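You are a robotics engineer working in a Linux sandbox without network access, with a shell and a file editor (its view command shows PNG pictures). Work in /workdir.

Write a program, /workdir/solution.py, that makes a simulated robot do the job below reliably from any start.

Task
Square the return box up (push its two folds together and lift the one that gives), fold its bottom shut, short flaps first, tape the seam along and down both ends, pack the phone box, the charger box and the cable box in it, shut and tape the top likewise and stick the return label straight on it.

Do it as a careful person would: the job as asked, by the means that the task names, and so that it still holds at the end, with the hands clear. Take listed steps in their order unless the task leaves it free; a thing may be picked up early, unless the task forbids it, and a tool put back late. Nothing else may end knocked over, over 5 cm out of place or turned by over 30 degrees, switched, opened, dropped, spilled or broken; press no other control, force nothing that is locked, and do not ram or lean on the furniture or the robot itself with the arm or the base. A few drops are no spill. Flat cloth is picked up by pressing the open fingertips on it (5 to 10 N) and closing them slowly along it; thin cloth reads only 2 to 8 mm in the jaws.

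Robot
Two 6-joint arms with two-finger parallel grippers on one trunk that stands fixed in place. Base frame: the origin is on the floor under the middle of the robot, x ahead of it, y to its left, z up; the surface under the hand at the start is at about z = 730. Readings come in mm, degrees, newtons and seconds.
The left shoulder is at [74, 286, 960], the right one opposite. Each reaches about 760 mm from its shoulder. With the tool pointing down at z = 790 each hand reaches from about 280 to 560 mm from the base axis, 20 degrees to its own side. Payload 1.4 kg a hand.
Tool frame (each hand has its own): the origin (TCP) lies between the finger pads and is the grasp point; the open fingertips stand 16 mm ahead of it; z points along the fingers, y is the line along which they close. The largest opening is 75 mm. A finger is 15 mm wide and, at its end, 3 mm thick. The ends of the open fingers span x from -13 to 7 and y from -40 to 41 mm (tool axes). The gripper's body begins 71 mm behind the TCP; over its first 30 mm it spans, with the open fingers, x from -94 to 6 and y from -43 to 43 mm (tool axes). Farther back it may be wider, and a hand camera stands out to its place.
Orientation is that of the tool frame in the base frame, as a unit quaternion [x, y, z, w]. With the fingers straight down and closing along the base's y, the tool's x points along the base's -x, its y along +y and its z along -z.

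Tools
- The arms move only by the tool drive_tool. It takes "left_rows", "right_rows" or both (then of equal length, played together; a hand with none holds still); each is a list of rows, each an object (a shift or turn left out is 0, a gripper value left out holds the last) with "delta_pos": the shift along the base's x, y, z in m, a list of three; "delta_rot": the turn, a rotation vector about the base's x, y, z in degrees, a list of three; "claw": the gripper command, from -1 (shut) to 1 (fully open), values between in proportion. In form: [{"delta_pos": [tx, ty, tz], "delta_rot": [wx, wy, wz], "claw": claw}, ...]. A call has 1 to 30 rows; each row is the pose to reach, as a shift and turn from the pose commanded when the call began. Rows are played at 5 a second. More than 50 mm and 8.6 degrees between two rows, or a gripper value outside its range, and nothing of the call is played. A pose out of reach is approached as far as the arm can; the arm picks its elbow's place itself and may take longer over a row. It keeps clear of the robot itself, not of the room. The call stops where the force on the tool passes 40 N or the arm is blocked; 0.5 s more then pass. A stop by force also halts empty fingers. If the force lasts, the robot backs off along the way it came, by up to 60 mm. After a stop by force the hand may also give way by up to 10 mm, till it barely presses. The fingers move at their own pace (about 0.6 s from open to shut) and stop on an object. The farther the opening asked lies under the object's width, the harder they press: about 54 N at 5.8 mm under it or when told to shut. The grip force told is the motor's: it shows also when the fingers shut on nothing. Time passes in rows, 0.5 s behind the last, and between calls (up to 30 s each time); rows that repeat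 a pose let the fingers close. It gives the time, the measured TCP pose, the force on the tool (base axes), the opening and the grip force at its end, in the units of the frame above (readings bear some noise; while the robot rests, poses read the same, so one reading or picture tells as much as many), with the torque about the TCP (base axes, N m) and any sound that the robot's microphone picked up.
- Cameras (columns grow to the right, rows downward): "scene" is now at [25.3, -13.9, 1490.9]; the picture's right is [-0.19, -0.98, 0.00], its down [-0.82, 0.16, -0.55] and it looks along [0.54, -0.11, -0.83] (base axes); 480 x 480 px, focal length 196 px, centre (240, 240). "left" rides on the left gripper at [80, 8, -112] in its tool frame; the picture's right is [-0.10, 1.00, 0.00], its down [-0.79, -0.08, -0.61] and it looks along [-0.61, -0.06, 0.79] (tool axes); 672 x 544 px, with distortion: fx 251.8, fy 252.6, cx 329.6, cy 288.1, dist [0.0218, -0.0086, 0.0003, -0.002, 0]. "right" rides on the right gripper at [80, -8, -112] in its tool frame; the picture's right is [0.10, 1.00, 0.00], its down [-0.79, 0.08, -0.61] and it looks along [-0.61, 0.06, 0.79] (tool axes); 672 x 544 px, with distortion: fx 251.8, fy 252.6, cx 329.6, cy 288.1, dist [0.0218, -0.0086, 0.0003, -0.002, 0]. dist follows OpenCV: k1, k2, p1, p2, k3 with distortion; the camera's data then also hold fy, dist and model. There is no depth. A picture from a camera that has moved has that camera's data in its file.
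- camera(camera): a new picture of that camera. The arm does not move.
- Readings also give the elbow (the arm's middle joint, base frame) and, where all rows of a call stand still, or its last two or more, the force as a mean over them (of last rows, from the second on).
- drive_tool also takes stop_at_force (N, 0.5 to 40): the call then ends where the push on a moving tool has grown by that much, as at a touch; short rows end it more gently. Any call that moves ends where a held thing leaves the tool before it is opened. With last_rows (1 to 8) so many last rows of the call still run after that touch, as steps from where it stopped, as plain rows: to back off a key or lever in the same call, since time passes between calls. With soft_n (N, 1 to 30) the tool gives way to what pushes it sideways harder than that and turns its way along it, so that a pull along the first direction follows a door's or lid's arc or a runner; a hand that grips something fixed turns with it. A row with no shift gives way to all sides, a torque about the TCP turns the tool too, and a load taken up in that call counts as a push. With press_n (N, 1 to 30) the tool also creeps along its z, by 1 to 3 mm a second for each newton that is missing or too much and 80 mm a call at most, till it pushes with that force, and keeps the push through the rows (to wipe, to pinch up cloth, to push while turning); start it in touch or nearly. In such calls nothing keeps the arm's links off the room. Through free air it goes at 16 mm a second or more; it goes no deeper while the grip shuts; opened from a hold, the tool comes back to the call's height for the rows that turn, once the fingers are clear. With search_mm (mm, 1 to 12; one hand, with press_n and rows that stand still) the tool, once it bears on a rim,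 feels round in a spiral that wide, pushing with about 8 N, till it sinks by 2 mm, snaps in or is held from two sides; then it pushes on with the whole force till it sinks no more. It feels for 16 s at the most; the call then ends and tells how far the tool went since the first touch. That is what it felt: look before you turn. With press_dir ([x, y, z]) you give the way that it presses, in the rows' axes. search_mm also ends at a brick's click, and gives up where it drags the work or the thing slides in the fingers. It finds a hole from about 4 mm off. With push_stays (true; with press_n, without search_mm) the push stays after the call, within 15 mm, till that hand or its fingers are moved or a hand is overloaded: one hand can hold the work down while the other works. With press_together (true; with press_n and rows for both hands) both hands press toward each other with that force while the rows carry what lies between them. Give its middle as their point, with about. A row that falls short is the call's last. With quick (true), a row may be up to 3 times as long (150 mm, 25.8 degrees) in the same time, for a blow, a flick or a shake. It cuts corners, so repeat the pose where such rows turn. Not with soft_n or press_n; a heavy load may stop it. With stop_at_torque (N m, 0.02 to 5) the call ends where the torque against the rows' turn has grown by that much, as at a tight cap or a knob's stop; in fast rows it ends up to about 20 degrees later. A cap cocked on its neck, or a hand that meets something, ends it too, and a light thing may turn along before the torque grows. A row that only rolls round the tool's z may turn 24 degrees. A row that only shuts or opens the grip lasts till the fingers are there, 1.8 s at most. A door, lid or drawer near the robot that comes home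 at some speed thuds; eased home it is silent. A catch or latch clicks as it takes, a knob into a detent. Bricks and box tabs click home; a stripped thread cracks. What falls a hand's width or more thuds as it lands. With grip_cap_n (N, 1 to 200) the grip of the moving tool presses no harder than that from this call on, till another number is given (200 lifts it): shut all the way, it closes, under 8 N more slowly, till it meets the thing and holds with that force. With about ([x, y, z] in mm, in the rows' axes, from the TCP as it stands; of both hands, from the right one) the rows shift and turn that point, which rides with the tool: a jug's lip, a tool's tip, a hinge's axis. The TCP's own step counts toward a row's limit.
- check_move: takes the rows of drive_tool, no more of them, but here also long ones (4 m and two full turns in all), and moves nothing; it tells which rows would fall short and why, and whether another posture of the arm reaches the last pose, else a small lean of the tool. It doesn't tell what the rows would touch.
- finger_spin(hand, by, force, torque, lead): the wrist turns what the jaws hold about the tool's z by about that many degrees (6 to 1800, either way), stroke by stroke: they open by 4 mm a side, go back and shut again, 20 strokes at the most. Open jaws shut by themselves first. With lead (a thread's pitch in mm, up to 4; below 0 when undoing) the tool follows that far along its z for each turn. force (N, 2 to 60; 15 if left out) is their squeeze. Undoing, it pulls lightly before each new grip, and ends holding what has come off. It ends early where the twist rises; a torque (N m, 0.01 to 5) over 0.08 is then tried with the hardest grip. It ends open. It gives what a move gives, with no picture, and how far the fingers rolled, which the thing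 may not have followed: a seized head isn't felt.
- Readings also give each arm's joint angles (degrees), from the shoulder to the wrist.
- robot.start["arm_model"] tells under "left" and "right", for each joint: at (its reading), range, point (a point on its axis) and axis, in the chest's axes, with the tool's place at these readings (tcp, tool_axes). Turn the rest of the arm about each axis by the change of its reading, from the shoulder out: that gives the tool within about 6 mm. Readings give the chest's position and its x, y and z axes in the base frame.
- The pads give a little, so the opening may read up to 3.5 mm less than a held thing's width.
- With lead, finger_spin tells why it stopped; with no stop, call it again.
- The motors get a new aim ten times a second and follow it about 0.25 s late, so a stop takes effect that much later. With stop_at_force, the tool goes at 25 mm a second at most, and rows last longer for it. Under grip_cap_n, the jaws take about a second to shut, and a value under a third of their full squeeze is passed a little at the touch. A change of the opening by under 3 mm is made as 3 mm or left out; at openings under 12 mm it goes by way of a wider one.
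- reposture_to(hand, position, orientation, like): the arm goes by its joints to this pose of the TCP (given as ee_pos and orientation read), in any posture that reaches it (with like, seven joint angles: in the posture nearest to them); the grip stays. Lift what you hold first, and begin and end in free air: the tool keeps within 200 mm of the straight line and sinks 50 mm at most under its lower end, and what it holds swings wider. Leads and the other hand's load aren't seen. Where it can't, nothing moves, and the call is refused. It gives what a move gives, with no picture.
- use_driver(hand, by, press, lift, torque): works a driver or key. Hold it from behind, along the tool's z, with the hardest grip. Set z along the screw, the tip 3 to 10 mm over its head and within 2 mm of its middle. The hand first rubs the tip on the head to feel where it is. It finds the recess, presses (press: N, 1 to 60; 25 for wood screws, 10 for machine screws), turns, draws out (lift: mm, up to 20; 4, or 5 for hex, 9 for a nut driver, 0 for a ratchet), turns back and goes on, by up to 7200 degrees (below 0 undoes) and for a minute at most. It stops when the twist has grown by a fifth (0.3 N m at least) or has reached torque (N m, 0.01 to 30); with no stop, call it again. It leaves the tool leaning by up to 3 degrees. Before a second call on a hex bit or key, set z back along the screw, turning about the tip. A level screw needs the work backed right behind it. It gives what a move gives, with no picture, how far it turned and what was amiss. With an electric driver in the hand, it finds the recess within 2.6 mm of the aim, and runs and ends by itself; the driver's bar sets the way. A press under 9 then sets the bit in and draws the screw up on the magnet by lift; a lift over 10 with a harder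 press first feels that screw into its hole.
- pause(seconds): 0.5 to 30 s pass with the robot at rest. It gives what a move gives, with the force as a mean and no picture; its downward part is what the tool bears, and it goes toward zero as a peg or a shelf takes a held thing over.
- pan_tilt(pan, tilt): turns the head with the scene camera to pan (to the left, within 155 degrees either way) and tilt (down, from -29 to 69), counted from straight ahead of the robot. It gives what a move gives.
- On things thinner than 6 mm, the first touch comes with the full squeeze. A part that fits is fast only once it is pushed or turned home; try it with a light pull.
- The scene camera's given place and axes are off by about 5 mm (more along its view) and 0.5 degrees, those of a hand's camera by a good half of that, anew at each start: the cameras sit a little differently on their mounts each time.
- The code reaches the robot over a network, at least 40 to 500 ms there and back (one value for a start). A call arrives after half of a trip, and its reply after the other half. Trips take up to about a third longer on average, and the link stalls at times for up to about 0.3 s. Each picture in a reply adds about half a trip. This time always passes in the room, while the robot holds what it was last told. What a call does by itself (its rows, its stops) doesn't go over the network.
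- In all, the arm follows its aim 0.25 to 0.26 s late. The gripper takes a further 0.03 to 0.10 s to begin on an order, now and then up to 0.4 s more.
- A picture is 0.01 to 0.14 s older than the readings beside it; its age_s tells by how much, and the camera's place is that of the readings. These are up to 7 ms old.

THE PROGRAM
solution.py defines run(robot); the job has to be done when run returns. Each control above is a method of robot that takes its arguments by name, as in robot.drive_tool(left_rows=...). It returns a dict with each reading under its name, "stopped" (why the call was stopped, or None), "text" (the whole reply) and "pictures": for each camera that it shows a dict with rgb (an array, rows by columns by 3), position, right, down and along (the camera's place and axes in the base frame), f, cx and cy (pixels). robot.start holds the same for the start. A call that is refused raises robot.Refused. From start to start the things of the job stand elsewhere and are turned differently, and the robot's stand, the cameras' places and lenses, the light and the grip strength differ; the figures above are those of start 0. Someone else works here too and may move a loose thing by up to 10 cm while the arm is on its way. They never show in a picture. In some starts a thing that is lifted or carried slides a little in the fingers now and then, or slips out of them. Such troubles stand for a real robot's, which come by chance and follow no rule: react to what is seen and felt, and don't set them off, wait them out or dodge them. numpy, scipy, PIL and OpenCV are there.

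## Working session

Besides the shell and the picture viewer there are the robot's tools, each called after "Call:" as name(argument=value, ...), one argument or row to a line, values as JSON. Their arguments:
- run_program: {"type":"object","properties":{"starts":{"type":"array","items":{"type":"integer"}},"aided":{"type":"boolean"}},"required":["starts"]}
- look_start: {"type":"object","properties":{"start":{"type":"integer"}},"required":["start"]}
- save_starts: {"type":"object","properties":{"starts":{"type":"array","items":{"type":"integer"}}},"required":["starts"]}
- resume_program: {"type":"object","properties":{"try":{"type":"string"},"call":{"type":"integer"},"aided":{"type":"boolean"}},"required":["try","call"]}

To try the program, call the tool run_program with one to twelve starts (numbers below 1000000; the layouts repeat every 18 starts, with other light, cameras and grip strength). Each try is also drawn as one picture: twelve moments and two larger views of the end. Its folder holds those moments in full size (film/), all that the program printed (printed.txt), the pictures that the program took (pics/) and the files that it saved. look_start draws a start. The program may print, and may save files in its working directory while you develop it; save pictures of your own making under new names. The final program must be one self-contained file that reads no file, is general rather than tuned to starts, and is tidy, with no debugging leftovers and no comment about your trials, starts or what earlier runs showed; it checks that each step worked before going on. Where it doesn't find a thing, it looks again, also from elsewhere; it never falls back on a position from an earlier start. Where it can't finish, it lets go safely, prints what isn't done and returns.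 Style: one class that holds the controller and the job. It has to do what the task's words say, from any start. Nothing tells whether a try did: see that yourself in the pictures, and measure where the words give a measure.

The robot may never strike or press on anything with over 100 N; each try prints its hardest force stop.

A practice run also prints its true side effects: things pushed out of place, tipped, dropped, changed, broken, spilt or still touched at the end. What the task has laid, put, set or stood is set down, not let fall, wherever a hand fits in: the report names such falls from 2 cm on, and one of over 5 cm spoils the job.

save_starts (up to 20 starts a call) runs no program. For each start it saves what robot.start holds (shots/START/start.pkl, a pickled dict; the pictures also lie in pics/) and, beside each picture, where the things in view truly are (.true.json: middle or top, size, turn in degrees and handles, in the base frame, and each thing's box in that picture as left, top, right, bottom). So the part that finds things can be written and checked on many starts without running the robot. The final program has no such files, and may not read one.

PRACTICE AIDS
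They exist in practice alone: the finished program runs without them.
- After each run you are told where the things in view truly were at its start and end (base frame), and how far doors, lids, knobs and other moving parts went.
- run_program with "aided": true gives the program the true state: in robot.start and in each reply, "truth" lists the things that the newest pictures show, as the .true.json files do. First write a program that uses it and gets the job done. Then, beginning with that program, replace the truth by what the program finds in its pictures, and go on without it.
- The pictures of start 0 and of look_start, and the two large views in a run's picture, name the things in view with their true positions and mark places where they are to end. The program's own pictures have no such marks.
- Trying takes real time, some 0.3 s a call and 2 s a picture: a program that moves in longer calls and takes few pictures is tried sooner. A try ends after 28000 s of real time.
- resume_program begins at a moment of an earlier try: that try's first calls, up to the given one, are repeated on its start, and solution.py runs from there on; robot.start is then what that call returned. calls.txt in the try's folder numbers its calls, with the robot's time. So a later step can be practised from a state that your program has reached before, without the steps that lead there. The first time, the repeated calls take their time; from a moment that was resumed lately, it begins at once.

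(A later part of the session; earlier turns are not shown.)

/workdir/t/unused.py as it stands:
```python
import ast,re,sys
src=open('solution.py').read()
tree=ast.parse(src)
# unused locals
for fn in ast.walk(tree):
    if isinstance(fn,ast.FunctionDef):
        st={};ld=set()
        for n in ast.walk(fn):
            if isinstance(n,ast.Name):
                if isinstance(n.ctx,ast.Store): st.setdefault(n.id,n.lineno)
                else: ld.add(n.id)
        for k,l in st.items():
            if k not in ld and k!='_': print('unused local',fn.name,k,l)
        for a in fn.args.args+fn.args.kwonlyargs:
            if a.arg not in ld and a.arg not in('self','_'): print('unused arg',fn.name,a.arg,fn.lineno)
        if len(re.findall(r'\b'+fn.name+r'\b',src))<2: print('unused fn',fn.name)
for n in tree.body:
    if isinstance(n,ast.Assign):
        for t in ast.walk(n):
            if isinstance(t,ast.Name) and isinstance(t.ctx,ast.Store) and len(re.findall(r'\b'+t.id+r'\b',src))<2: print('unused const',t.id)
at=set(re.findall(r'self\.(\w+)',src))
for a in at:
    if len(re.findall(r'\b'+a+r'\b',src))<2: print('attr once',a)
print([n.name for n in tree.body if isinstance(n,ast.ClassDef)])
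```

Call:
run_program(
  starts=[1072,1036,1090,1108,1126,1144],
  aided=true,
)

```text
start 1072: the program ran to its end; ended at 185 s after 110 calls; force stops 0; side effects: none; picture: runs/131_start1072/film.png
truly, at the start (base frame, mm): return box middle [386.0, -276.0, 732.0], turned -122.0 degrees; phone box middle [496.0, 140.0, 745.0], turned -58.0 degrees; return box inside top [352.0, -255.0, 803.0], turned -122.0 degrees; charger box middle [420.0, -50.0, 747.0], turned -134.0 degrees; cable box middle [717.0, 56.0, 743.0], turned 158.0 degrees; return label middle [626.0, -78.0, 805.0], turned -107.0 degrees; return box left bottom flap middle [333.0, -213.0, 738.0], turned to 0.0 degrees (shut 90.0, open 0.0); return box front bottom flap middle [317.0, -233.0, 732.0], turned to 0.0 degrees (shut 90.0, open 0.0); return box left wall middle [399.0, -254.0, 738.0], turned to 2.0 degrees (shut 90.0, open 0.0); return box back bottom flap middle [242.0, -351.0, 741.0], turned to 0.0 degrees (shut 90.0, open 0.0); return box back wall middle [311.0, -394.0, 741.0], turned to 178.0 degrees (shut 90.0, open 0.0); return box left top flap middle [465.0, -295.0, 738.0], turned to 0.0 degrees (shut 90.0, open 0.0); return box front top flap middle [455.0, -319.0, 732.0], turned to 0.0 degrees (shut 90.0, open 0.0); return box back top flap middle [380.0, -437.0, 741.0], turned to 0.0 degrees (shut 90.0, open 0.0); label feeder middle [651.0, -86.0, 767.0], turned -107.0 degrees
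truly, at the end (base frame, mm): return box middle [386.0, -276.0, 732.0], turned -122.0 degrees; phone box middle [331.0, 207.0, 745.0], turned 0.0 degrees; return box inside top [352.0, -255.0, 803.0], turned -122.0 degrees; charger box middle [464.0, 209.0, 747.0], turned 90.0 degrees; cable box middle [554.0, 226.0, 743.0], turned 91.0 degrees; return label middle [626.0, -78.0, 805.0], turned -107.0 degrees; label feeder middle [651.0, -86.0, 767.0], turned -107.0 degrees; return box back top flap middle [380.0, -437.0, 741.0], turned to 0.0 degrees (shut 90.0, open 0.0); return box back wall middle [311.0, -394.0, 741.0], turned to 178.0 degrees (shut 90.0, open 0.0); return box back bottom flap middle [242.0, -351.0, 741.0], turned to 0.0 degrees (shut 90.0, open 0.0); return box front top flap middle [455.0, -319.0, 732.0], turned to 0.0 degrees (shut 90.0, open 0.0); return box left top flap middle [465.0, -295.0, 738.0], turned to 0.0 degrees (shut 90.0, open 0.0); return box left wall middle [399.0, -254.0, 738.0], turned to 2.0 degrees (shut 90.0, open 0.0)
truly, parts that move: return box left bottom flap turns from 90 (shut) to 0 (open) degrees: 0 at the start, 0 to 0 on the way, 0 at the end; return box front bottom flap turns from 90 (shut) to 0 (open) degrees: 0 at the start, 0 to 0 on the way, 0 at the end; return box left wall turns from 90 (shut) to 0 (open) degrees: 2 at the start, 2 to 2 on the way, 2 at the end; return box back bottom flap turns from 90 (shut) to 0 (open) degrees: 0 at the start, 0 to 0 on the way, 0 at the end; return box back wall turns from 90 (shut) to 0 (open) degrees: 178 at the start, 178 to 178 on the way, 178 at the end; return box left top flap turns from 90 (shut) to 0 (open) degrees: 0 at the start, 0 to 0 on the way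, 0 at the end; return box front top flap turns from 90 (shut) to 0 (open) degrees: 0 at the start, 0 to 0 on the way, 0 at the end; return box back top flap turns from 90 (shut) to 0 (open) degrees: 0 at the start, 0 to 0 on the way, 0 at the end
gauge [-1.  -0.1  0.1] share 0.89
@ surveyed 53
EST [715.7  56.6 -22.1] base [ 46.5 301.4 964.8] offs [ 0.   0.4 -0.7 -2.8  0.2  0. ] limits [690, 690, 690, 690, 690]
look#15 phone  497 141 -59 | err 2 0 -1 | exp -2 0 0 | 1.00 84
look#16 phone  331 210 0 | err 1 2 0 | exp -1 0 0 | 1.00 84
look#17 charger  419 -51 -134 | err 0 -1 0 | exp 0 1 0 | 1.00 58
look#18 charger  465 211 90 | err 2 2 0 | exp 0 -1 0 | 1.00 58
@ two 81
@ clear_table0 81
look#19 cable  720 55 -22 | err 4 -3 0 | exp -4 2 0 | 1.00 56
look#20 cable  650 82 -23 | err 3 -1 0 | exp 0 -1 1 | 1.00 56
look#21 cable  651 81 -23 | err 4 -2 0 | exp -1 1 0 | 1.00 66
look#22 cable  556 225 270 | err 4 -2 -1 | exp -1 0 0 | 1.00 66
trouble None ([554.0, 226.0, 743.0], 91.0)
end 110 t184 cpu 13 pics 24 21:19:08 21:24:05

start 1036: the program ran to its end; ended at 187 s after 111 calls; force stops 0; side effects: none; picture: runs/131_start1036/film.png
truly, at the start (base frame, mm): return box middle [386.0, -276.0, 732.0], turned -122.0 degrees; phone box middle [496.0, 140.0, 745.0], turned -58.0 degrees; return box inside top [352.0, -255.0, 803.0], turned -122.0 degrees; charger box middle [420.0, -50.0, 747.0], turned -134.0 degrees; cable box middle [717.0, 56.0, 743.0], turned 158.0 degrees; return label middle [626.0, -78.0, 805.0], turned -107.0 degrees; return box left bottom flap middle [333.0, -213.0, 738.0], turned to 0.0 degrees (shut 90.0, open 0.0); return box front bottom flap middle [317.0, -233.0, 732.0], turned to 0.0 degrees (shut 90.0,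 open 0.0); return box left wall middle [399.0, -254.0, 738.0], turned to 2.0 degrees (shut 90.0, open 0.0); return box back bottom flap middle [242.0, -351.0, 741.0], turned to 0.0 degrees (shut 90.0, open 0.0); return box back wall middle [311.0, -394.0, 741.0], turned to 178.0 degrees (shut 90.0, open 0.0); return box left top flap middle [465.0, -295.0, 738.0], turned to 0.0 degrees (shut 90.0, open 0.0); return box right bottom flap middle [232.0, -375.0, 734.0], turned to -0.0 degrees (shut 90.0, open 0.0); return box front top flap middle [455.0, -319.0, 732.0], turned to 0.0 degrees (shut 90.0, open 0.0); return box back top flap middle [380.0, -437.0, 741.0], turned to 0.0 degrees (shut 90.0, open 0.0); label feeder middle [651.0, -86.0, 767.0], turned -107.0 degrees
truly, at the end (base frame, mm): return box middle [386.0, -276.0, 732.0], turned -122.0 degrees; phone box middle [327.0, 208.0, 745.0], turned 0.0 degrees; return box inside top [352.0, -255.0, 803.0], turned -122.0 degrees; charger box middle [464.0, 208.0, 747.0], turned 90.0 degrees; cable box middle [555.0, 227.0, 743.0], turned 90.0 degrees; return label middle [626.0, -78.0, 805.0], turned -107.0 degrees; label feeder middle [651.0, -86.0, 767.0], turned -107.0 degrees; return box back top flap middle [380.0, -437.0, 741.0], turned to 0.0 degrees (shut 90.0, open 0.0); return box back wall middle [311.0, -394.0, 741.0], turned to 178.0 degrees (shut 90.0, open 0.0); return box back bottom flap middle [242.0, -351.0, 741.0], turned to 0.0 degrees (shut 90.0, open 0.0); return box front top flap middle [455.0, -319.0, 732.0], turned to 0.0 degrees (shut 90.0, open 0.0); return box left top flap middle [465.0, -295.0, 738.0], turned to 0.0 degrees (shut 90.0, open 0.0); return box left wall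 middle [399.0, -254.0, 738.0], turned to 2.0 degrees (shut 90.0, open 0.0)
truly, parts that move: return box left bottom flap turns from 90 (shut) to 0 (open) degrees: 0 at the start, 0 to 0 on the way, 0 at the end; return box front bottom flap turns from 90 (shut) to 0 (open) degrees: 0 at the start, 0 to 0 on the way, 0 at the end; return box left wall turns from 90 (shut) to 0 (open) degrees: 2 at the start, 2 to 2 on the way, 2 at the end; return box back bottom flap turns from 90 (shut) to 0 (open) degrees: 0 at the start, 0 to 0 on the way, 0 at the end; return box back wall turns from 90 (shut) to 0 (open) degrees: 178 at the start, 178 to 178 on the way, 178 at the end; return box left top flap turns from 90 (shut) to 0 (open) degrees: 0 at the start, 0 to 0 on the way, 0 at the end; return box right bottom flap turns from 90 (shut) to 0 (open) degrees: -0 at the start, -0 to -0 on the way, -0 at the end; return box front top flap turns from 90 (shut) to 0 (open) degrees: 0 at the start, 0 to 0 on the way, 0 at the end
gauge [-0.1 -3.4  0.2] share 0.88
@ surveyed 53
EST [716.5  54.5 -21.9] base [ 45.8 301.2 965.4] offs [-0.   0.5 -0.8 -2.9  0.2  0. ] limits [690, 690, 690, 690, 690]
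look#15 phone  496 140 -59 | err 1 2 -1 | exp -1 -2 0 | 1.00 84
look#16 phone  327 209 0 | err 1 3 0 | exp 3 1 0 | 1.00 84
look#17 charger  419 -53 -134 | err -2 -1 0 | exp 2 1 0 | 1.00 58
look#18 charger  465 209 90 | err 2 3 0 | exp 0 1 0 | 1.00 58
@ two 81
FORCED (6,)
@ cable0 81
look#19 cable  719 53 -22 | err 3 -1 0 | exp -3 1 0 | 1.00 52
look#20 cable  651 78 -22 | err 0 0 -1 | exp 0 1 0 | 1.00 50
trouble None ([651.0, 80.0, 743.0], 159.0)
@ clear_table0 96
look#22 cable  653 77 -22 | err 2 -1 -1 | exp -2 1 0 | 1.00 64
look#23 cable  557 226 270 | err 3 1 0 | exp -2 -1 0 | 1.00 66
trouble None ([555.0, 227.0, 743.0], 90.0)
end 111 t187 cpu 13 pics 25 21:19:06 21:24:09

start 1090: the program ran to its end; ended at 223 s after 117 calls; force stops 0; side effects: none; picture: runs/131_start1090/film.png
truly, at the start (base frame, mm): phone box middle [496.0, 140.0, 745.0], turned -58.0 degrees; return box inside top [352.0, -255.0, 803.0], turned -122.0 degrees; charger box middle [420.0, -50.0, 747.0], turned -134.0 degrees; cable box middle [717.0, 56.0, 743.0], turned 158.0 degrees; return label middle [626.0, -78.0, 805.0], turned -107.0 degrees; return box left bottom flap middle [333.0, -213.0, 738.0], turned to 0.0 degrees (shut 90.0, open 0.0); return box front bottom flap middle [317.0, -233.0, 732.0], turned to 0.0 degrees (shut 90.0, open 0.0); return box left wall middle [399.0, -254.0, 738.0], turned to 2.0 degrees (shut 90.0, open 0.0); return box back bottom flap middle [242.0, -351.0, 741.0], turned to 0.0 degrees (shut 90.0, open 0.0); return box back wall middle [311.0, -394.0, 741.0], turned to 178.0 degrees (shut 90.0, open 0.0); return box left top flap middle [465.0, -295.0, 738.0], turned to 0.0 degrees (shut 90.0, open 0.0); return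 box front top flap middle [455.0, -319.0, 732.0], turned to 0.0 degrees (shut 90.0, open 0.0); return box back top flap middle [380.0, -437.0, 741.0], turned to 0.0 degrees (shut 90.0, open 0.0); label feeder middle [651.0, -86.0, 767.0], turned -107.0 degrees
truly, at the end (base frame, mm): return box middle [386.0, -276.0, 732.0], turned -122.0 degrees; phone box middle [330.0, 208.0, 745.0], turned 0.0 degrees; return box inside top [352.0, -255.0, 803.0], turned -122.0 degrees; charger box middle [463.0, 210.0, 747.0], turned 90.0 degrees; cable box middle [554.0, 225.0, 743.0], turned 90.0 degrees; return label middle [626.0, -78.0, 805.0], turned -107.0 degrees; label feeder middle [651.0, -86.0, 767.0], turned -107.0 degrees; return box back top flap middle [380.0, -437.0, 741.0], turned to 0.0 degrees (shut 90.0, open 0.0); return box back wall middle [311.0, -394.0, 741.0], turned to 178.0 degrees (shut 90.0, open 0.0); return box back bottom flap middle [242.0, -351.0, 741.0], turned to 0.0 degrees (shut 90.0, open 0.0); return box front top flap middle [455.0, -319.0, 732.0], turned to 0.0 degrees (shut 90.0, open 0.0); return box left top flap middle [465.0, -295.0, 738.0], turned to 0.0 degrees (shut 90.0, open 0.0); return box left wall middle [399.0, -254.0, 738.0], turned to 2.0 degrees (shut 90.0, open 0.0)
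truly, parts that move: return box left bottom flap turns from 90 (shut) to 0 (open) degrees: 0 at the start, 0 to 0 on the way, 0 at the end; return box front bottom flap turns from 90 (shut) to 0 (open) degrees: 0 at the start, 0 to 0 on the way, 0 at the end; return box left wall turns from 90 (shut) to 0 (open) degrees: 2 at the start, 2 to 2 on the way, 2 at the end; return box back bottom flap turns from 90 (shut) to 0 (open) degrees: 0 at the start, 0 to 0 on the way, 0 at the end; return box back wall turns from 90 (shut) to 0 (open) degrees: 178 at the start, 178 to 178 on the way, 178 at the end; return box left top flap turns from 90 (shut) to 0 (open) degrees: 0 at the start, 0 to 0 on the way, 0 at the end; return box front top flap turns from 90 (shut) to 0 (open) degrees: 0 at the start, 0 to 0 on the way, 0 at the end; return box back top flap turns from 90 (shut) to 0 (open) degrees: 0 at the start, 0 to 0 on the way, 0 at the end
gauge [-1.1 -0.6  0.2] share 0.88
@ surveyed 53
EST [715.2  56.7 -22.4] base [ 46.6 301.2 963.9] offs [-0.   0.2 -0.7 -2.7  0.2  0.1] limits [690, 690, 690, 690, 690]
look#15 phone  496 141 -59 | err 2 1 -1 | exp -2 -1 0 | 1.00 82
look#16 phone  330 210 0 | err 1 1 0 | exp 0 0 0 | 1.00 84
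look#17 charger  419 -51 -134 | err 0 -2 0 | exp 1 2 0 | 1.00 58
look#18 charger  464 212 90 | err 3 2 0 | exp 1 -2 0 | 1.00 58
@ two 81
FORCED (9, 6)
@ cable0 81
look#19 cable  720 55 -22 | err 4 -3 0 | exp -4 2 -1 | 1.00 52
look#20 cable  720 55 -22 | err 4 -2 0 | exp 0 0 0 | 1.00 52
look#21 cable  655 79 -22 | err 3 -2 0 | exp -1 0 0 | 1.00 52
trouble None ([653.0, 80.0, 743.0], 158.0)
@ clear_table0 99
look#23 cable  658 78 -22 | err 6 -3 0 | exp -3 1 0 | 1.00 64
look#24 cable  654 80 -22 | err 2 -2 0 | exp 4 -2 0 | 1.00 53
look#25 cable  556 223 270 | err 4 -3 0 | exp -1 2 0 | 1.00 64
trouble None ([554.0, 225.0, 743.0], 90.0)
end 117 t222 cpu 14 pics 27 21:19:10 21:25:06

start 1108: the program ran to its end; ended at 223 s after 114 calls; force stops 0; side effects: none; picture: runs/131_start1108/film.png
truly, at the start (base frame, mm): phone box middle [496.0, 140.0, 745.0], turned -58.0 degrees; return box inside top [352.0, -255.0, 803.0], turned -122.0 degrees; charger box middle [420.0, -50.0, 747.0], turned -134.0 degrees; cable box middle [717.0, 56.0, 743.0], turned 158.0 degrees; return label middle [626.0, -78.0, 805.0], turned -107.0 degrees; return box left bottom flap middle [333.0, -213.0, 738.0], turned to 0.0 degrees (shut 90.0, open 0.0); return box front bottom flap middle [317.0, -233.0, 732.0], turned to 0.0 degrees (shut 90.0, open 0.0); return box left wall middle [399.0, -254.0, 738.0], turned to 2.0 degrees (shut 90.0, open 0.0); return box back bottom flap middle [242.0, -351.0, 741.0], turned to 0.0 degrees (shut 90.0, open 0.0); return box back wall middle [311.0, -394.0, 741.0], turned to 178.0 degrees (shut 90.0, open 0.0); return box left top flap middle [465.0, -295.0, 738.0], turned to 0.0 degrees (shut 90.0, open 0.0);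 return box front top flap middle [455.0, -319.0, 732.0], turned to 0.0 degrees (shut 90.0, open 0.0); return box back top flap middle [380.0, -437.0, 741.0], turned to 0.0 degrees (shut 90.0, open 0.0); label feeder middle [651.0, -86.0, 767.0], turned -107.0 degrees
truly, at the end (base frame, mm): return box middle [386.0, -276.0, 732.0], turned -122.0 degrees; phone box middle [331.0, 210.0, 745.0], turned -1.0 degrees; return box inside top [352.0, -255.0, 803.0], turned -122.0 degrees; charger box middle [464.0, 209.0, 747.0], turned 90.0 degrees; cable box middle [554.0, 224.0, 743.0], turned 89.0 degrees; return label middle [626.0, -78.0, 805.0], turned -107.0 degrees; label feeder middle [651.0, -86.0, 767.0], turned -107.0 degrees; return box back top flap middle [380.0, -437.0, 741.0], turned to 0.0 degrees (shut 90.0, open 0.0); return box back wall middle [311.0, -394.0, 741.0], turned to 178.0 degrees (shut 90.0, open 0.0); return box back bottom flap middle [242.0, -351.0, 741.0], turned to 0.0 degrees (shut 90.0, open 0.0); return box front top flap middle [455.0, -319.0, 732.0], turned to 0.0 degrees (shut 90.0, open 0.0); return box left top flap middle [465.0, -295.0, 738.0], turned to 0.0 degrees (shut 90.0, open 0.0); return box left wall middle [399.0, -254.0, 738.0], turned to 2.0 degrees (shut 90.0, open 0.0)
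truly, parts that move: return box left bottom flap turns from 90 (shut) to 0 (open) degrees: 0 at the start, 0 to 0 on the way, 0 at the end; return box front bottom flap turns from 90 (shut) to 0 (open) degrees: 0 at the start, 0 to 0 on the way, 0 at the end; return box left wall turns from 90 (shut) to 0 (open) degrees: 2 at the start, 2 to 2 on the way, 2 at the end; return box back bottom flap turns from 90 (shut) to 0 (open) degrees: 0 at the start, 0 to 0 on the way, 0 at the end; return box back wall turns from 90 (shut) to 0 (open) degrees: 178 at the start, 178 to 178 on the way, 178 at the end; return box left top flap turns from 90 (shut) to 0 (open) degrees: 0 at the start, 0 to 0 on the way, 0 at the end; return box front top flap turns from 90 (shut) to 0 (open) degrees: 0 at the start, 0 to 0 on the way, 0 at the end; return box back top flap turns from 90 (shut) to 0 (open) degrees: 0 at the start, 0 to 0 on the way, 0 at the end
gauge [ 1.  -2.7  0.4] share 0.88
@ surveyed 53
EST [717.2  57.4 -21.8] base [ 46.  300.4 964.9] offs [-0.2  0.4 -0.7 -3.   0.1  0.3] limits [690, 690, 690, 690, 690]
look#15 phone  497 142 -58 | err 1 1 -1 | exp -1 -1 0 | 0.99 84
look#16 phone  332 211 0 | err 1 2 1 | exp -2 -1 0 | 1.00 84
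look#17 charger  421 -51 -134 | err 0 -1 0 | exp 0 2 0 | 1.00 58
look#18 charger  466 212 90 | err 2 2 -1 | exp -1 -2 0 | 1.00 58
@ two 81
FORCED (9, 6)
@ cable0 81
look#19 cable  723 55 -21 | err 5 -4 0 | exp -5 3 0 | 1.00 52
look#20 cable  721 55 -21 | err 3 -3 0 | exp 2 -1 0 | 1.00 52
look#21 cable  657 78 -22 | err 3 -2 0 | exp 0 0 0 | 1.00 52
trouble None ([654.0, 79.0, 743.0], 158.0)
@ clear_table0 99
look#23 cable  657 79 -22 | err 2 -2 0 | exp 0 0 0 | 0.95 57
look#24 cable  556 224 270 | err 2 -1 0 | exp -1 1 0 | 1.00 66
trouble None ([554.0, 224.0, 743.0], 89.0)
end 114 t221 cpu 13 pics 26 21:19:09 21:25:07

start 1126: the program ran to its end; ended at 204 s after 114 calls; force stops 0; side effects: none; picture: runs/131_start1126/film.png
truly, at the start (base frame, mm): phone box middle [496.0, 140.0, 745.0], turned -58.0 degrees; return box inside top [352.0, -255.0, 803.0], turned -122.0 degrees; charger box middle [420.0, -50.0, 747.0], turned -134.0 degrees; cable box middle [717.0, 56.0, 743.0], turned 158.0 degrees; return label middle [626.0, -78.0, 805.0], turned -107.0 degrees; return box left bottom flap middle [333.0, -213.0, 738.0], turned to 0.0 degrees (shut 90.0, open 0.0); return box front bottom flap middle [317.0, -233.0, 732.0], turned to 0.0 degrees (shut 90.0, open 0.0); return box left wall middle [399.0, -254.0, 738.0], turned to 2.0 degrees (shut 90.0, open 0.0); return box back bottom flap middle [242.0, -351.0, 741.0], turned to 0.0 degrees (shut 90.0, open 0.0); return box left top flap middle [465.0, -295.0, 738.0], turned to 0.0 degrees (shut 90.0, open 0.0); return box back wall middle [311.0, -394.0, 741.0], turned to 178.0 degrees (shut 90.0, open 0.0); return box front top flap middle [455.0, -319.0, 732.0], turned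 to 0.0 degrees (shut 90.0, open 0.0); return box back top flap middle [380.0, -437.0, 741.0], turned to 0.0 degrees (shut 90.0, open 0.0); label feeder middle [651.0, -86.0, 767.0], turned -107.0 degrees
truly, at the end (base frame, mm): return box middle [386.0, -276.0, 732.0], turned -122.0 degrees; phone box middle [330.0, 209.0, 745.0], turned 0.0 degrees; return box inside top [352.0, -255.0, 803.0], turned -122.0 degrees; charger box middle [464.0, 210.0, 747.0], turned 90.0 degrees; cable box middle [553.0, 227.0, 743.0], turned 90.0 degrees; return label middle [626.0, -78.0, 805.0], turned -107.0 degrees; label feeder middle [651.0, -86.0, 767.0], turned -107.0 degrees; return box back top flap middle [380.0, -437.0, 741.0], turned to 0.0 degrees (shut 90.0, open 0.0); return box back wall middle [311.0, -394.0, 741.0], turned to 178.0 degrees (shut 90.0, open 0.0); return box back bottom flap middle [242.0, -351.0, 741.0], turned to 0.0 degrees (shut 90.0, open 0.0); return box front top flap middle [455.0, -319.0, 732.0], turned to 0.0 degrees (shut 90.0, open 0.0); return box left top flap middle [465.0, -295.0, 738.0], turned to 0.0 degrees (shut 90.0, open 0.0); return box left wall middle [399.0, -254.0, 738.0], turned to 2.0 degrees (shut 90.0, open 0.0)
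truly, parts that move: return box left bottom flap turns from 90 (shut) to 0 (open) degrees: 0 at the start, 0 to 0 on the way, 0 at the end; return box front bottom flap turns from 90 (shut) to 0 (open) degrees: 0 at the start, 0 to 0 on the way, 0 at the end; return box left wall turns from 90 (shut) to 0 (open) degrees: 2 at the start, 2 to 2 on the way, 2 at the end; return box back bottom flap turns from 90 (shut) to 0 (open) degrees: 0 at the start, 0 to 0 on the way, 0 at the end; return box left top flap turns from 90 (shut) to 0 (open) degrees: 0 at the start, 0 to 0 on the way, 0 at the end; return box back wall turns from 90 (shut) to 0 (open) degrees: 178 at the start, 178 to 178 on the way, 178 at the end; return box front top flap turns from 90 (shut) to 0 (open) degrees: 0 at the start, 0 to 0 on the way, 0 at the end; return box back top flap turns from 90 (shut) to 0 (open) degrees: 0 at the start, 0 to 0 on the way, 0 at the end
gauge [ 0.2 -1.9  0.3] share 0.88
@ surveyed 53
EST [716.6  57.4 -22. ] base [ 46.3 300.1 964.8] offs [-0.2  0.3 -0.6 -3.   0.2  0.1] limits [690, 690, 690, 690, 690]
look#15 phone  497 141 -58 | err 2 0 -1 | exp -2 0 0 | 1.00 86
look#16 phone  331 211 0 | err 2 2 -1 | exp -1 -1 0 | 1.00 88
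look#17 charger  421 -51 -134 | err 0 -1 0 | exp 0 1 0 | 1.00 60
look#18 charger  465 212 90 | err 2 1 -1 | exp 0 -2 0 | 1.00 62
@ two 81
FORCED (9, 6)
@ cable0 81
look#19 cable  723 55 -22 | err 6 -3 0 | exp -6 3 0 | 1.00 56
look#20 cable  721 55 -22 | err 5 -3 0 | exp 1 0 0 | 1.00 54
look#21 cable  654 81 -22 | err 4 -2 0 | exp 2 -1 1 | 1.00 54
trouble None ([651.0, 81.0, 743.0], 157.0)
@ clear_table0 99
look#23 cable  656 79 -23 | err 5 -3 0 | exp -1 1 0 | 1.00 70
look#24 cable  556 227 270 | err 4 -1 0 | exp -1 -2 0 | 1.00 69
trouble None ([553.0, 227.0, 743.0], 90.0)
end 114 t203 cpu 12 pics 26 21:19:47 21:25:06

start 1144: the program ran to its end; ended at 113 s after 58 calls; force stops 0; side effects: wc phone is still touched; picture: runs/131_start1144/film.png
truly, at the start (base frame, mm): phone box middle [496.0, 140.0, 745.0], turned -58.0 degrees; return box inside top [352.0, -255.0, 803.0], turned -122.0 degrees; charger box middle [420.0, -50.0, 747.0], turned -134.0 degrees; cable box middle [717.0, 56.0, 743.0], turned 158.0 degrees; return label middle [626.0, -78.0, 805.0], turned -107.0 degrees; return box left bottom flap middle [333.0, -213.0, 738.0], turned to 0.0 degrees (shut 90.0, open 0.0); return box front bottom flap middle [317.0, -233.0, 732.0], turned to 0.0 degrees (shut 90.0, open 0.0); return box back bottom flap middle [242.0, -351.0, 741.0], turned to 0.0 degrees (shut 90.0, open 0.0); return box left wall middle [399.0, -254.0, 738.0], turned to 2.0 degrees (shut 90.0, open 0.0); return box back wall middle [311.0, -394.0, 741.0], turned to 178.0 degrees (shut 90.0, open 0.0); return box left top flap middle [465.0, -295.0, 738.0], turned to 0.0 degrees (shut 90.0, open 0.0); return box front top flap middle [455.0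, -319.0, 732.0], turned to 0.0 degrees (shut 90.0, open 0.0); return box back top flap middle [380.0, -437.0, 741.0], turned to 0.0 degrees (shut 90.0, open 0.0)
truly, at the end (base frame, mm): phone box middle [484.0, 99.0, 745.0], turned -62.0 degrees; return box inside top [352.0, -255.0, 803.0], turned -122.0 degrees; charger box middle [420.0, -50.0, 747.0], turned -134.0 degrees; cable box middle [717.0, 56.0, 743.0], turned 158.0 degrees; return label middle [626.0, -78.0, 805.0], turned -107.0 degrees; label feeder middle [651.0, -86.0, 767.0], turned -107.0 degrees; return box back top flap middle [380.0, -437.0, 741.0], turned to 0.0 degrees (shut 90.0, open 0.0); return box back wall middle [311.0, -394.0, 741.0], turned to 178.0 degrees (shut 90.0, open 0.0); return box left bottom flap middle [333.0, -213.0, 738.0], turned to 0.0 degrees (shut 90.0, open 0.0); return box back bottom flap middle [242.0, -351.0, 741.0], turned to 0.0 degrees (shut 90.0, open 0.0); return box left wall middle [399.0, -254.0, 738.0], turned to 2.0 degrees (shut 90.0, open 0.0); return box front bottom flap middle [317.0, -233.0, 732.0], turned to 0.0 degrees (shut 90.0, open 0.0); return box front top flap middle [455.0, -319.0, 732.0], turned to 0.0 degrees (shut 90.0, open 0.0); return box left top flap middle [465.0, -295.0, 738.0], turned to 0.0 degrees (shut 90.0, open 0.0)
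truly, parts that move: return box left bottom flap turns from 90 (shut) to 0 (open) degrees: 0 at the start, 0 to 0 on the way, 0 at the end; return box front bottom flap turns from 90 (shut) to 0 (open) degrees: 0 at the start, 0 to 0 on the way, 0 at the end; return box back bottom flap turns from 90 (shut) to 0 (open) degrees: 0 at the start, 0 to 0 on the way, 0 at the end; return box left wall turns from 90 (shut) to 0 (open) degrees: 2 at the start, 2 to 2 on the way, 2 at the end; return box back wall turns from 90 (shut) to 0 (open) degrees: 178 at the start, 178 to 178 on the way, 178 at the end; return box left top flap turns from 90 (shut) to 0 (open) degrees: 0 at the start, 0 to 0 on the way, 0 at the end; return box front top flap turns from 90 (shut) to 0 (open) degrees: 0 at the start, 0 to 0 on the way, 0 at the end; return box back top flap turns from 90 (shut) to 0 (open) degrees: 0 at the start, 0 to 0 on the way, 0 at the end
gauge [-0.  -1.4  0.1] share 0.89
@ surveyed 53
EST [716.5  55.9 -22. ] base [ 46.  301.2 964.8] offs [-0.   0.3 -0.6 -3.   0.2 -0. ] limits [690, 690, 690, 690, 690]
look#15 phone  496 141 -58 | err 1 1 -1 | exp -1 -1 0 | 1.00 84
ERR 58 RuntimeError('the fingers missed the phone') [('script', 2104), ('set_aside', 1201), ('take', 1049)]
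end 58 t113 cpu 9 pics 16 21:19:44 21:22:31
```

```bash
cd /workdir; cp -r src tmp/src_132; ./mk; cp solution.py tmp/solution_132.py; python3 t/unused.py; grep -c "pickle\|self.note" solution.py; grep -n "open(\|truth\|print(\|^import\|^from\|^class\|^def run" solution.py; awk '{ if (length($0)>m) m=length($0) } END {print m}' solution.py; grep -n "#" solution.py | grep -v "^[0-9]*: *# ----" | cut -c1-200
```

```text
1914 solution.py
unused fn run
unused fn __init__
unused local seek row 837
['Packer']
0
6:import contextlib
7:import functools
8:import heapq
9:import itertools
10:from collections import Counter, namedtuple
11:from types import SimpleNamespace
13:import cv2
14:import numpy as np
15:from scipy.spatial.distance import cdist
16:from scipy.spatial.transform import Rotation
467:class Packer:
1838:                print(f"Could not {what} at try {tries[what]}: {trouble}.")
1845:            print(f"Not done: {'; '.join(what for what, _ in self.undone())}.")
1847:            print("The box is folded, packed, taped and labelled.")
1913:def run(robot):
174
27:STIFFNESS = np.array([80, 80, 80, 10, 10, 10.0])      # N m per radian between command and reading
28:FLEX = np.array([0.0, 0.03, 0.03, 0.68, 0.5, 0.5])    # degrees per N m between reading and link
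29:OFFSETS = np.array([0, 0.3, -0.5, 1.2, 0, 0]), np.array([0.5, 0.4, 0.5, 2.3, 1.2, 2.2])    # of the readings: mean and spread
30:ZEROED = np.array([0, 36, 89, 53, 86, 2.0])           # the posture in which the offsets do not move the TCP
235:FIXTURES = [TABLE_TOP, block((45, 0, 867), (250, 880, 44)), block((0, 0, 1200), (120, 120, 600))]    # with the robot's trunk
241:LABEL_OFFSET = 20    # from the seam to the middle of the stuck label
242:# How a thing differs from the table in log(red / green), log(blue / green) and log(green), scaled to about one.
245:LIES = {**dict.fromkeys(ITEMS, (0, 1, 2)), "gun": (0, 1, 2, 3)}    # an item flat, on a side or on an end; the gun as below
246:PACKED = 3           # the lie of an item in the box
247:# The tape gun as given, overturned, on its back or on its roller: where its middle is, its roll and its pitch.
252:LEANING = 25         # a flap that stays in by more than this is creased
253:FITS = 0.55          # the share of a thing's outline that the pictures must bear out
255:# Width in the jaws, squeeze, weight and centre of mass.
257:# How an item is held to go into the box (pitch, offset) and where it goes (u, w, headings of the tool's x, height).
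261:ARMS_LENGTH = 660    # from the arm's base; farther off, the fingers lie too flat to slide an item
262:BITES = 24, 18, 13, 9, 6    # how far over an item's near end the fingertips reach
263:ASIDE = 170          # the work keeps to the right of this y
264:# Where the arms can do each piece of the work (x, y, yaw).
```

```bash
cd /workdir; cat src/g_job.py src/z_run.py
```

```text
    # ------------------------------------------------------------ the job
    def gun_is_back(self):
        return "gun" not in self.homes or "gun" not in self.carried() and not self.lie["gun"] and near(self.things["gun"], self.homes["gun"], (25, 15))

    def put_gun_back(self):
        if self.sealed and self.room_round("gun", [self.homes["gun"]]) < 12:
            self.bring_box(TAPING)
        self.move_gun(self.homes["gun"], (20, 10))

    def undone(self):
        """What is left to do, in order, each with the step that does it."""
        if not self.surveyed:
            return [("find the things, fold, pack, tape and label the box", self.survey)]
        skew, *flaps = self.things["box"][3:]
        bottom, lying, folded = not self.bottom_shut, self.stance == "lying", min(flaps) > LEANING
        steps = [(bottom and lying and skew < 65, "square the box up", self.square_up),
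                 (bottom and lying, "stand the box bottom up", self.stand_up),
                 (bottom and not folded, "fold the bottom shut", self.crease),
                 (bottom and not self.sealed, "tape the bottom", self.seal),
                 (bottom, "turn the box over", self.lay_down),
                 (bottom or lying, "stand the box upright", self.stand_up),
                 *((name in self.things, f"pack the {name} box", functools.partial(self.pack, name)) for name in ITEMS),
                 (bottom or not folded, "fold the top shut", self.crease),
                 (bottom or not self.sealed, "tape the top", self.seal),
                 ("label" in self.things, "take the label", self.peel_label),
                 ("sticker" not in self.things, "lay the label on the box", self.lay_label),
                 (not self.labelled, "press the label on straight", self.press_label),
                 (not self.gun_is_back(), "put the tape gun back", self.put_gun_back)]
        return [(what, step) for due, what, step in steps if due]

    def attempt(self, *steps):
        """Do the steps; give what went wrong, if anything did."""
        try:
            for step in steps:
                step()
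        except (RuntimeError, ValueError, self.robot.Refused) as trouble:
            return trouble

    def work(self):
        """Do the job. Where a step goes wrong, get clear, look everything over and go on from what is seen."""
        tries = Counter()
        while self.undone() and tries[self.undone()[0][0]] < TRIES:
            what, step = self.undone()[0]
            tries[what] += 1
            self.latitude = 0.5 if tries[what] in (3, 5) else 1
            trouble = self.attempt(step)
            if trouble:
                print(f"Could not {what} at try {tries[what]}: {trouble}.")
                self.attempt(self.recover, self.review)
        if not self.gun_is_back() and self.attempt(self.put_gun_back):
            self.attempt(self.recover)
        for hand in HANDS:
            self.attempt(functools.partial(self.park, hand))
        if self.undone():
            print(f"Not done: {'; '.join(what for what, _ in self.undone())}.")
        else:
            print("The box is folded, packed, taped and labelled.")

    def recover(self):
        """Take the hands off the work, and put what they carry back where it came from."""
        self.rebase()
        for hand in HANDS:
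            with contextlib.suppress(RuntimeError):
                has_label = hand == "left" and self.swivel is not None
                if not self.held[hand] and not has_label and self.opening[hand] < self.width(hand) + 1:
                    self.grip(hand, min(OPEN, self.width(hand) + 22))
                rest = self.aim[hand]
                retreats = [above(rest, rise, back) for rise, back in ((50, 0),) * bool(self.held[hand]) + ((25, 55), (0, 55), (40, 0), (0, 25))]
                self.go(step=15, **{hand: next((spot for spot in retreats if self.leeway(hand, spot) > 4), rest)})
        for hand in HANDS:
            with contextlib.suppress(RuntimeError):
                if self.held[hand]:
                    self.carry(hand, self.held[hand].source, 30)

    def review(self):
        """Look the table over for whatever may have moved."""
        if not self.surveyed:
            return
        self.park()
        view, lost = self.picture("scene"), {}
        for name in (*ITEMS, "gun"):
            if name in self.things and name not in self.carried():
                lost[name] = self.things[name].copy()
                if self.measure(name, [view], 10, 8) > FITS:
                    del lost[name]
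                else:
                    del self.things[name]
        for name, state in lost.items():
            fits = [(0.4, self.lie[name], state)]
            for self.lie[name] in LIES[name]:
                self.things[name] = state.copy()
                reach = 40 if self.discover(name, view) and name in ITEMS else 130
                for self.things[name] in self.things[name] + np.outer((0, 180), Z):
                    fits.append((self.measure(name, [view], reach, 90) - 0.04 * bool(self.lie[name]), self.lie[name], self.things[name]))
            self.note("review", name, *["%.2f %d %s;" % (fit[0], fit[1], ints(fit[2])) for fit in fits])
            _, self.lie[name], self.things[name] = max(fits, key=lambda fit: fit[0])
        self.review_box()
        for name in ITEMS:
            if name in self.things and name not in self.carried() and self.in_box(self.things[name]):
                del self.things[name]

    def in_box(self, state):
        inside = np.abs((state[:3] - self.things["box"][:3]) @ turned(self.things["box"][2] * Z))[:2] < (95, 70)
        return self.bottom_shut and self.stance == "standing" and inside.all()

    def review_box(self):
        """Find out how the box stands and how far it is folded."""
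        self.watch()
        views, known, shut = [self.picture(camera) for camera in CAMERAS], self.things["box"], self.bottom_shut
        forms = [(self.stance, shut, known[3:])]
        if self.sealed:
            forms += [("lying", True, (90, 0, 0, 0, 0))] * (not shut)
        else:
            forms += [("lying", shut, (skew, 0, 0, 0, 0)) for skew in ((90,) if shut else (2, 25, 55, 85))]
            forms += [("standing", shut, (90 if shut or any(flaps) else 82, *flaps)) for flaps in FOLDS]
        fits = []
        for self.stance, self.bottom_shut, form in forms:
            self.things["box"] = np.r_[known[:3], form]
            fits.append((self.measure("box", views, 150, 60) + 0.03 * (not fits), self.stance, self.bottom_shut, self.things["box"]))
        self.note("review", *["%.2f %s %s;" % (fit[0], fit[1][0], ints(fit[3][3:])) for fit in sorted(fits, key=lambda fit: -fit[0])[:2]])
        _, self.stance, self.bottom_shut, self.things["box"] = max([(FITS, forms[0][0], shut, known), *fits], key=lambda fit: fit[0])
        self.sealed &= self.stance == "standing"


def run(robot):
    Packer(robot).work()
```

```bash
cd /workdir; sed -n 825,860p solution.py; sed -n 1,5p solution.py
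```

```text
        self.table = block((*centre, TABLE), (size[0] - 24, size[1] - 24, 0), turned(yaw * Z))
        self.fixtures = FIXTURES + [block((500, points[:, 1].max() - TABLE_WIDTH - 100, 1000), (2000, 200, 2000))]

    def seek(self, name, views, reach, swing):
        """Move a thing to where, within reach and swing of its place, its outline fits the views best."""
        state, step = self.things[name], max(reach / 8, 3.0)
        shifts = np.array(list(itertools.product(*[np.arange(-reach, reach + 1, step)] * 2, [0])))
        turns, middle = np.linspace(-swing, swing, 2 * int(swing / 5) + 3), np.array([*state[:2], 0])
        score = np.zeros((len(turns), len(shifts))) - 0.5 * np.linalg.norm(shifts, axis=1) / reach - 0.5 * np.abs(turns[:, None]) / swing
        for view in views:
            marks, eye = self.marks(name, view, 5 if view.camera == "scene" else 20), self.eye(view)
            pairs = (marks.points + np.array([-1, 1])[:, None, None] * (step + 2) * marks.out)[:, marks.outer] - middle
            for row, turn in zip(score, turns):
                inner, outer = project(view, eye, (pairs @ turned(turn * Z).T + middle)[:, None] + shifts[:, None])
                row += np.nan_to_num(contrast(view, self.colour(name), inner, outer), nan=0.25).sum(1)
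        turn, shift = np.unravel_index(score.argmax(), score.shape)
        state[:3] += *shifts[shift, :2], turns[turn]
        return score.max()

    def align(self, view, names):
        """Turn the view's camera till the things' outlines fit it."""
        for span, step in ((7, 1.4), (1.4, 0.7)):
            (position, axes), nods = self.eye(view), np.arange(-span, span + 0.1, step)
            turns = np.array(list(itertools.product(nods, nods, np.linspace(-0.7, 0.7, 5) * span)))
            score = -0.1 * np.linalg.norm(turns, axis=1)
            for name in names:
                marks = self.marks(name, view, 12)
                wide = np.radians(step) * np.linalg.norm(marks.points - position, axis=1, keepdims=True) * marks.out
                inner, outer = (project(view, (position, axes @ turned(turns)), marks.points + side * wide) for side in (-1, 1))
                score += np.nan_to_num(contrast(view, self.colour(name), inner, outer), nan=0.25).sum(1)
            view.nudge[3:] += turns[score.argmax()]

    def mount_from_fingers(self, views):
        """What is known of a hand camera's mount, as mean and spread, from where it sees the open fingertips."""
        view, equations = views[0], []
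        backdrop = np.sort([view.rgb[..., 1] for view in views], axis=0)[-2:].mean(0)
"""Square up, fold, tape, pack and label a return box with two soft arms.

Lengths are in mm, angles in degrees, forces in N, all in the base frame.
For the box, u runs along its long walls to the robot's right and w across them, away from it.
"""
```

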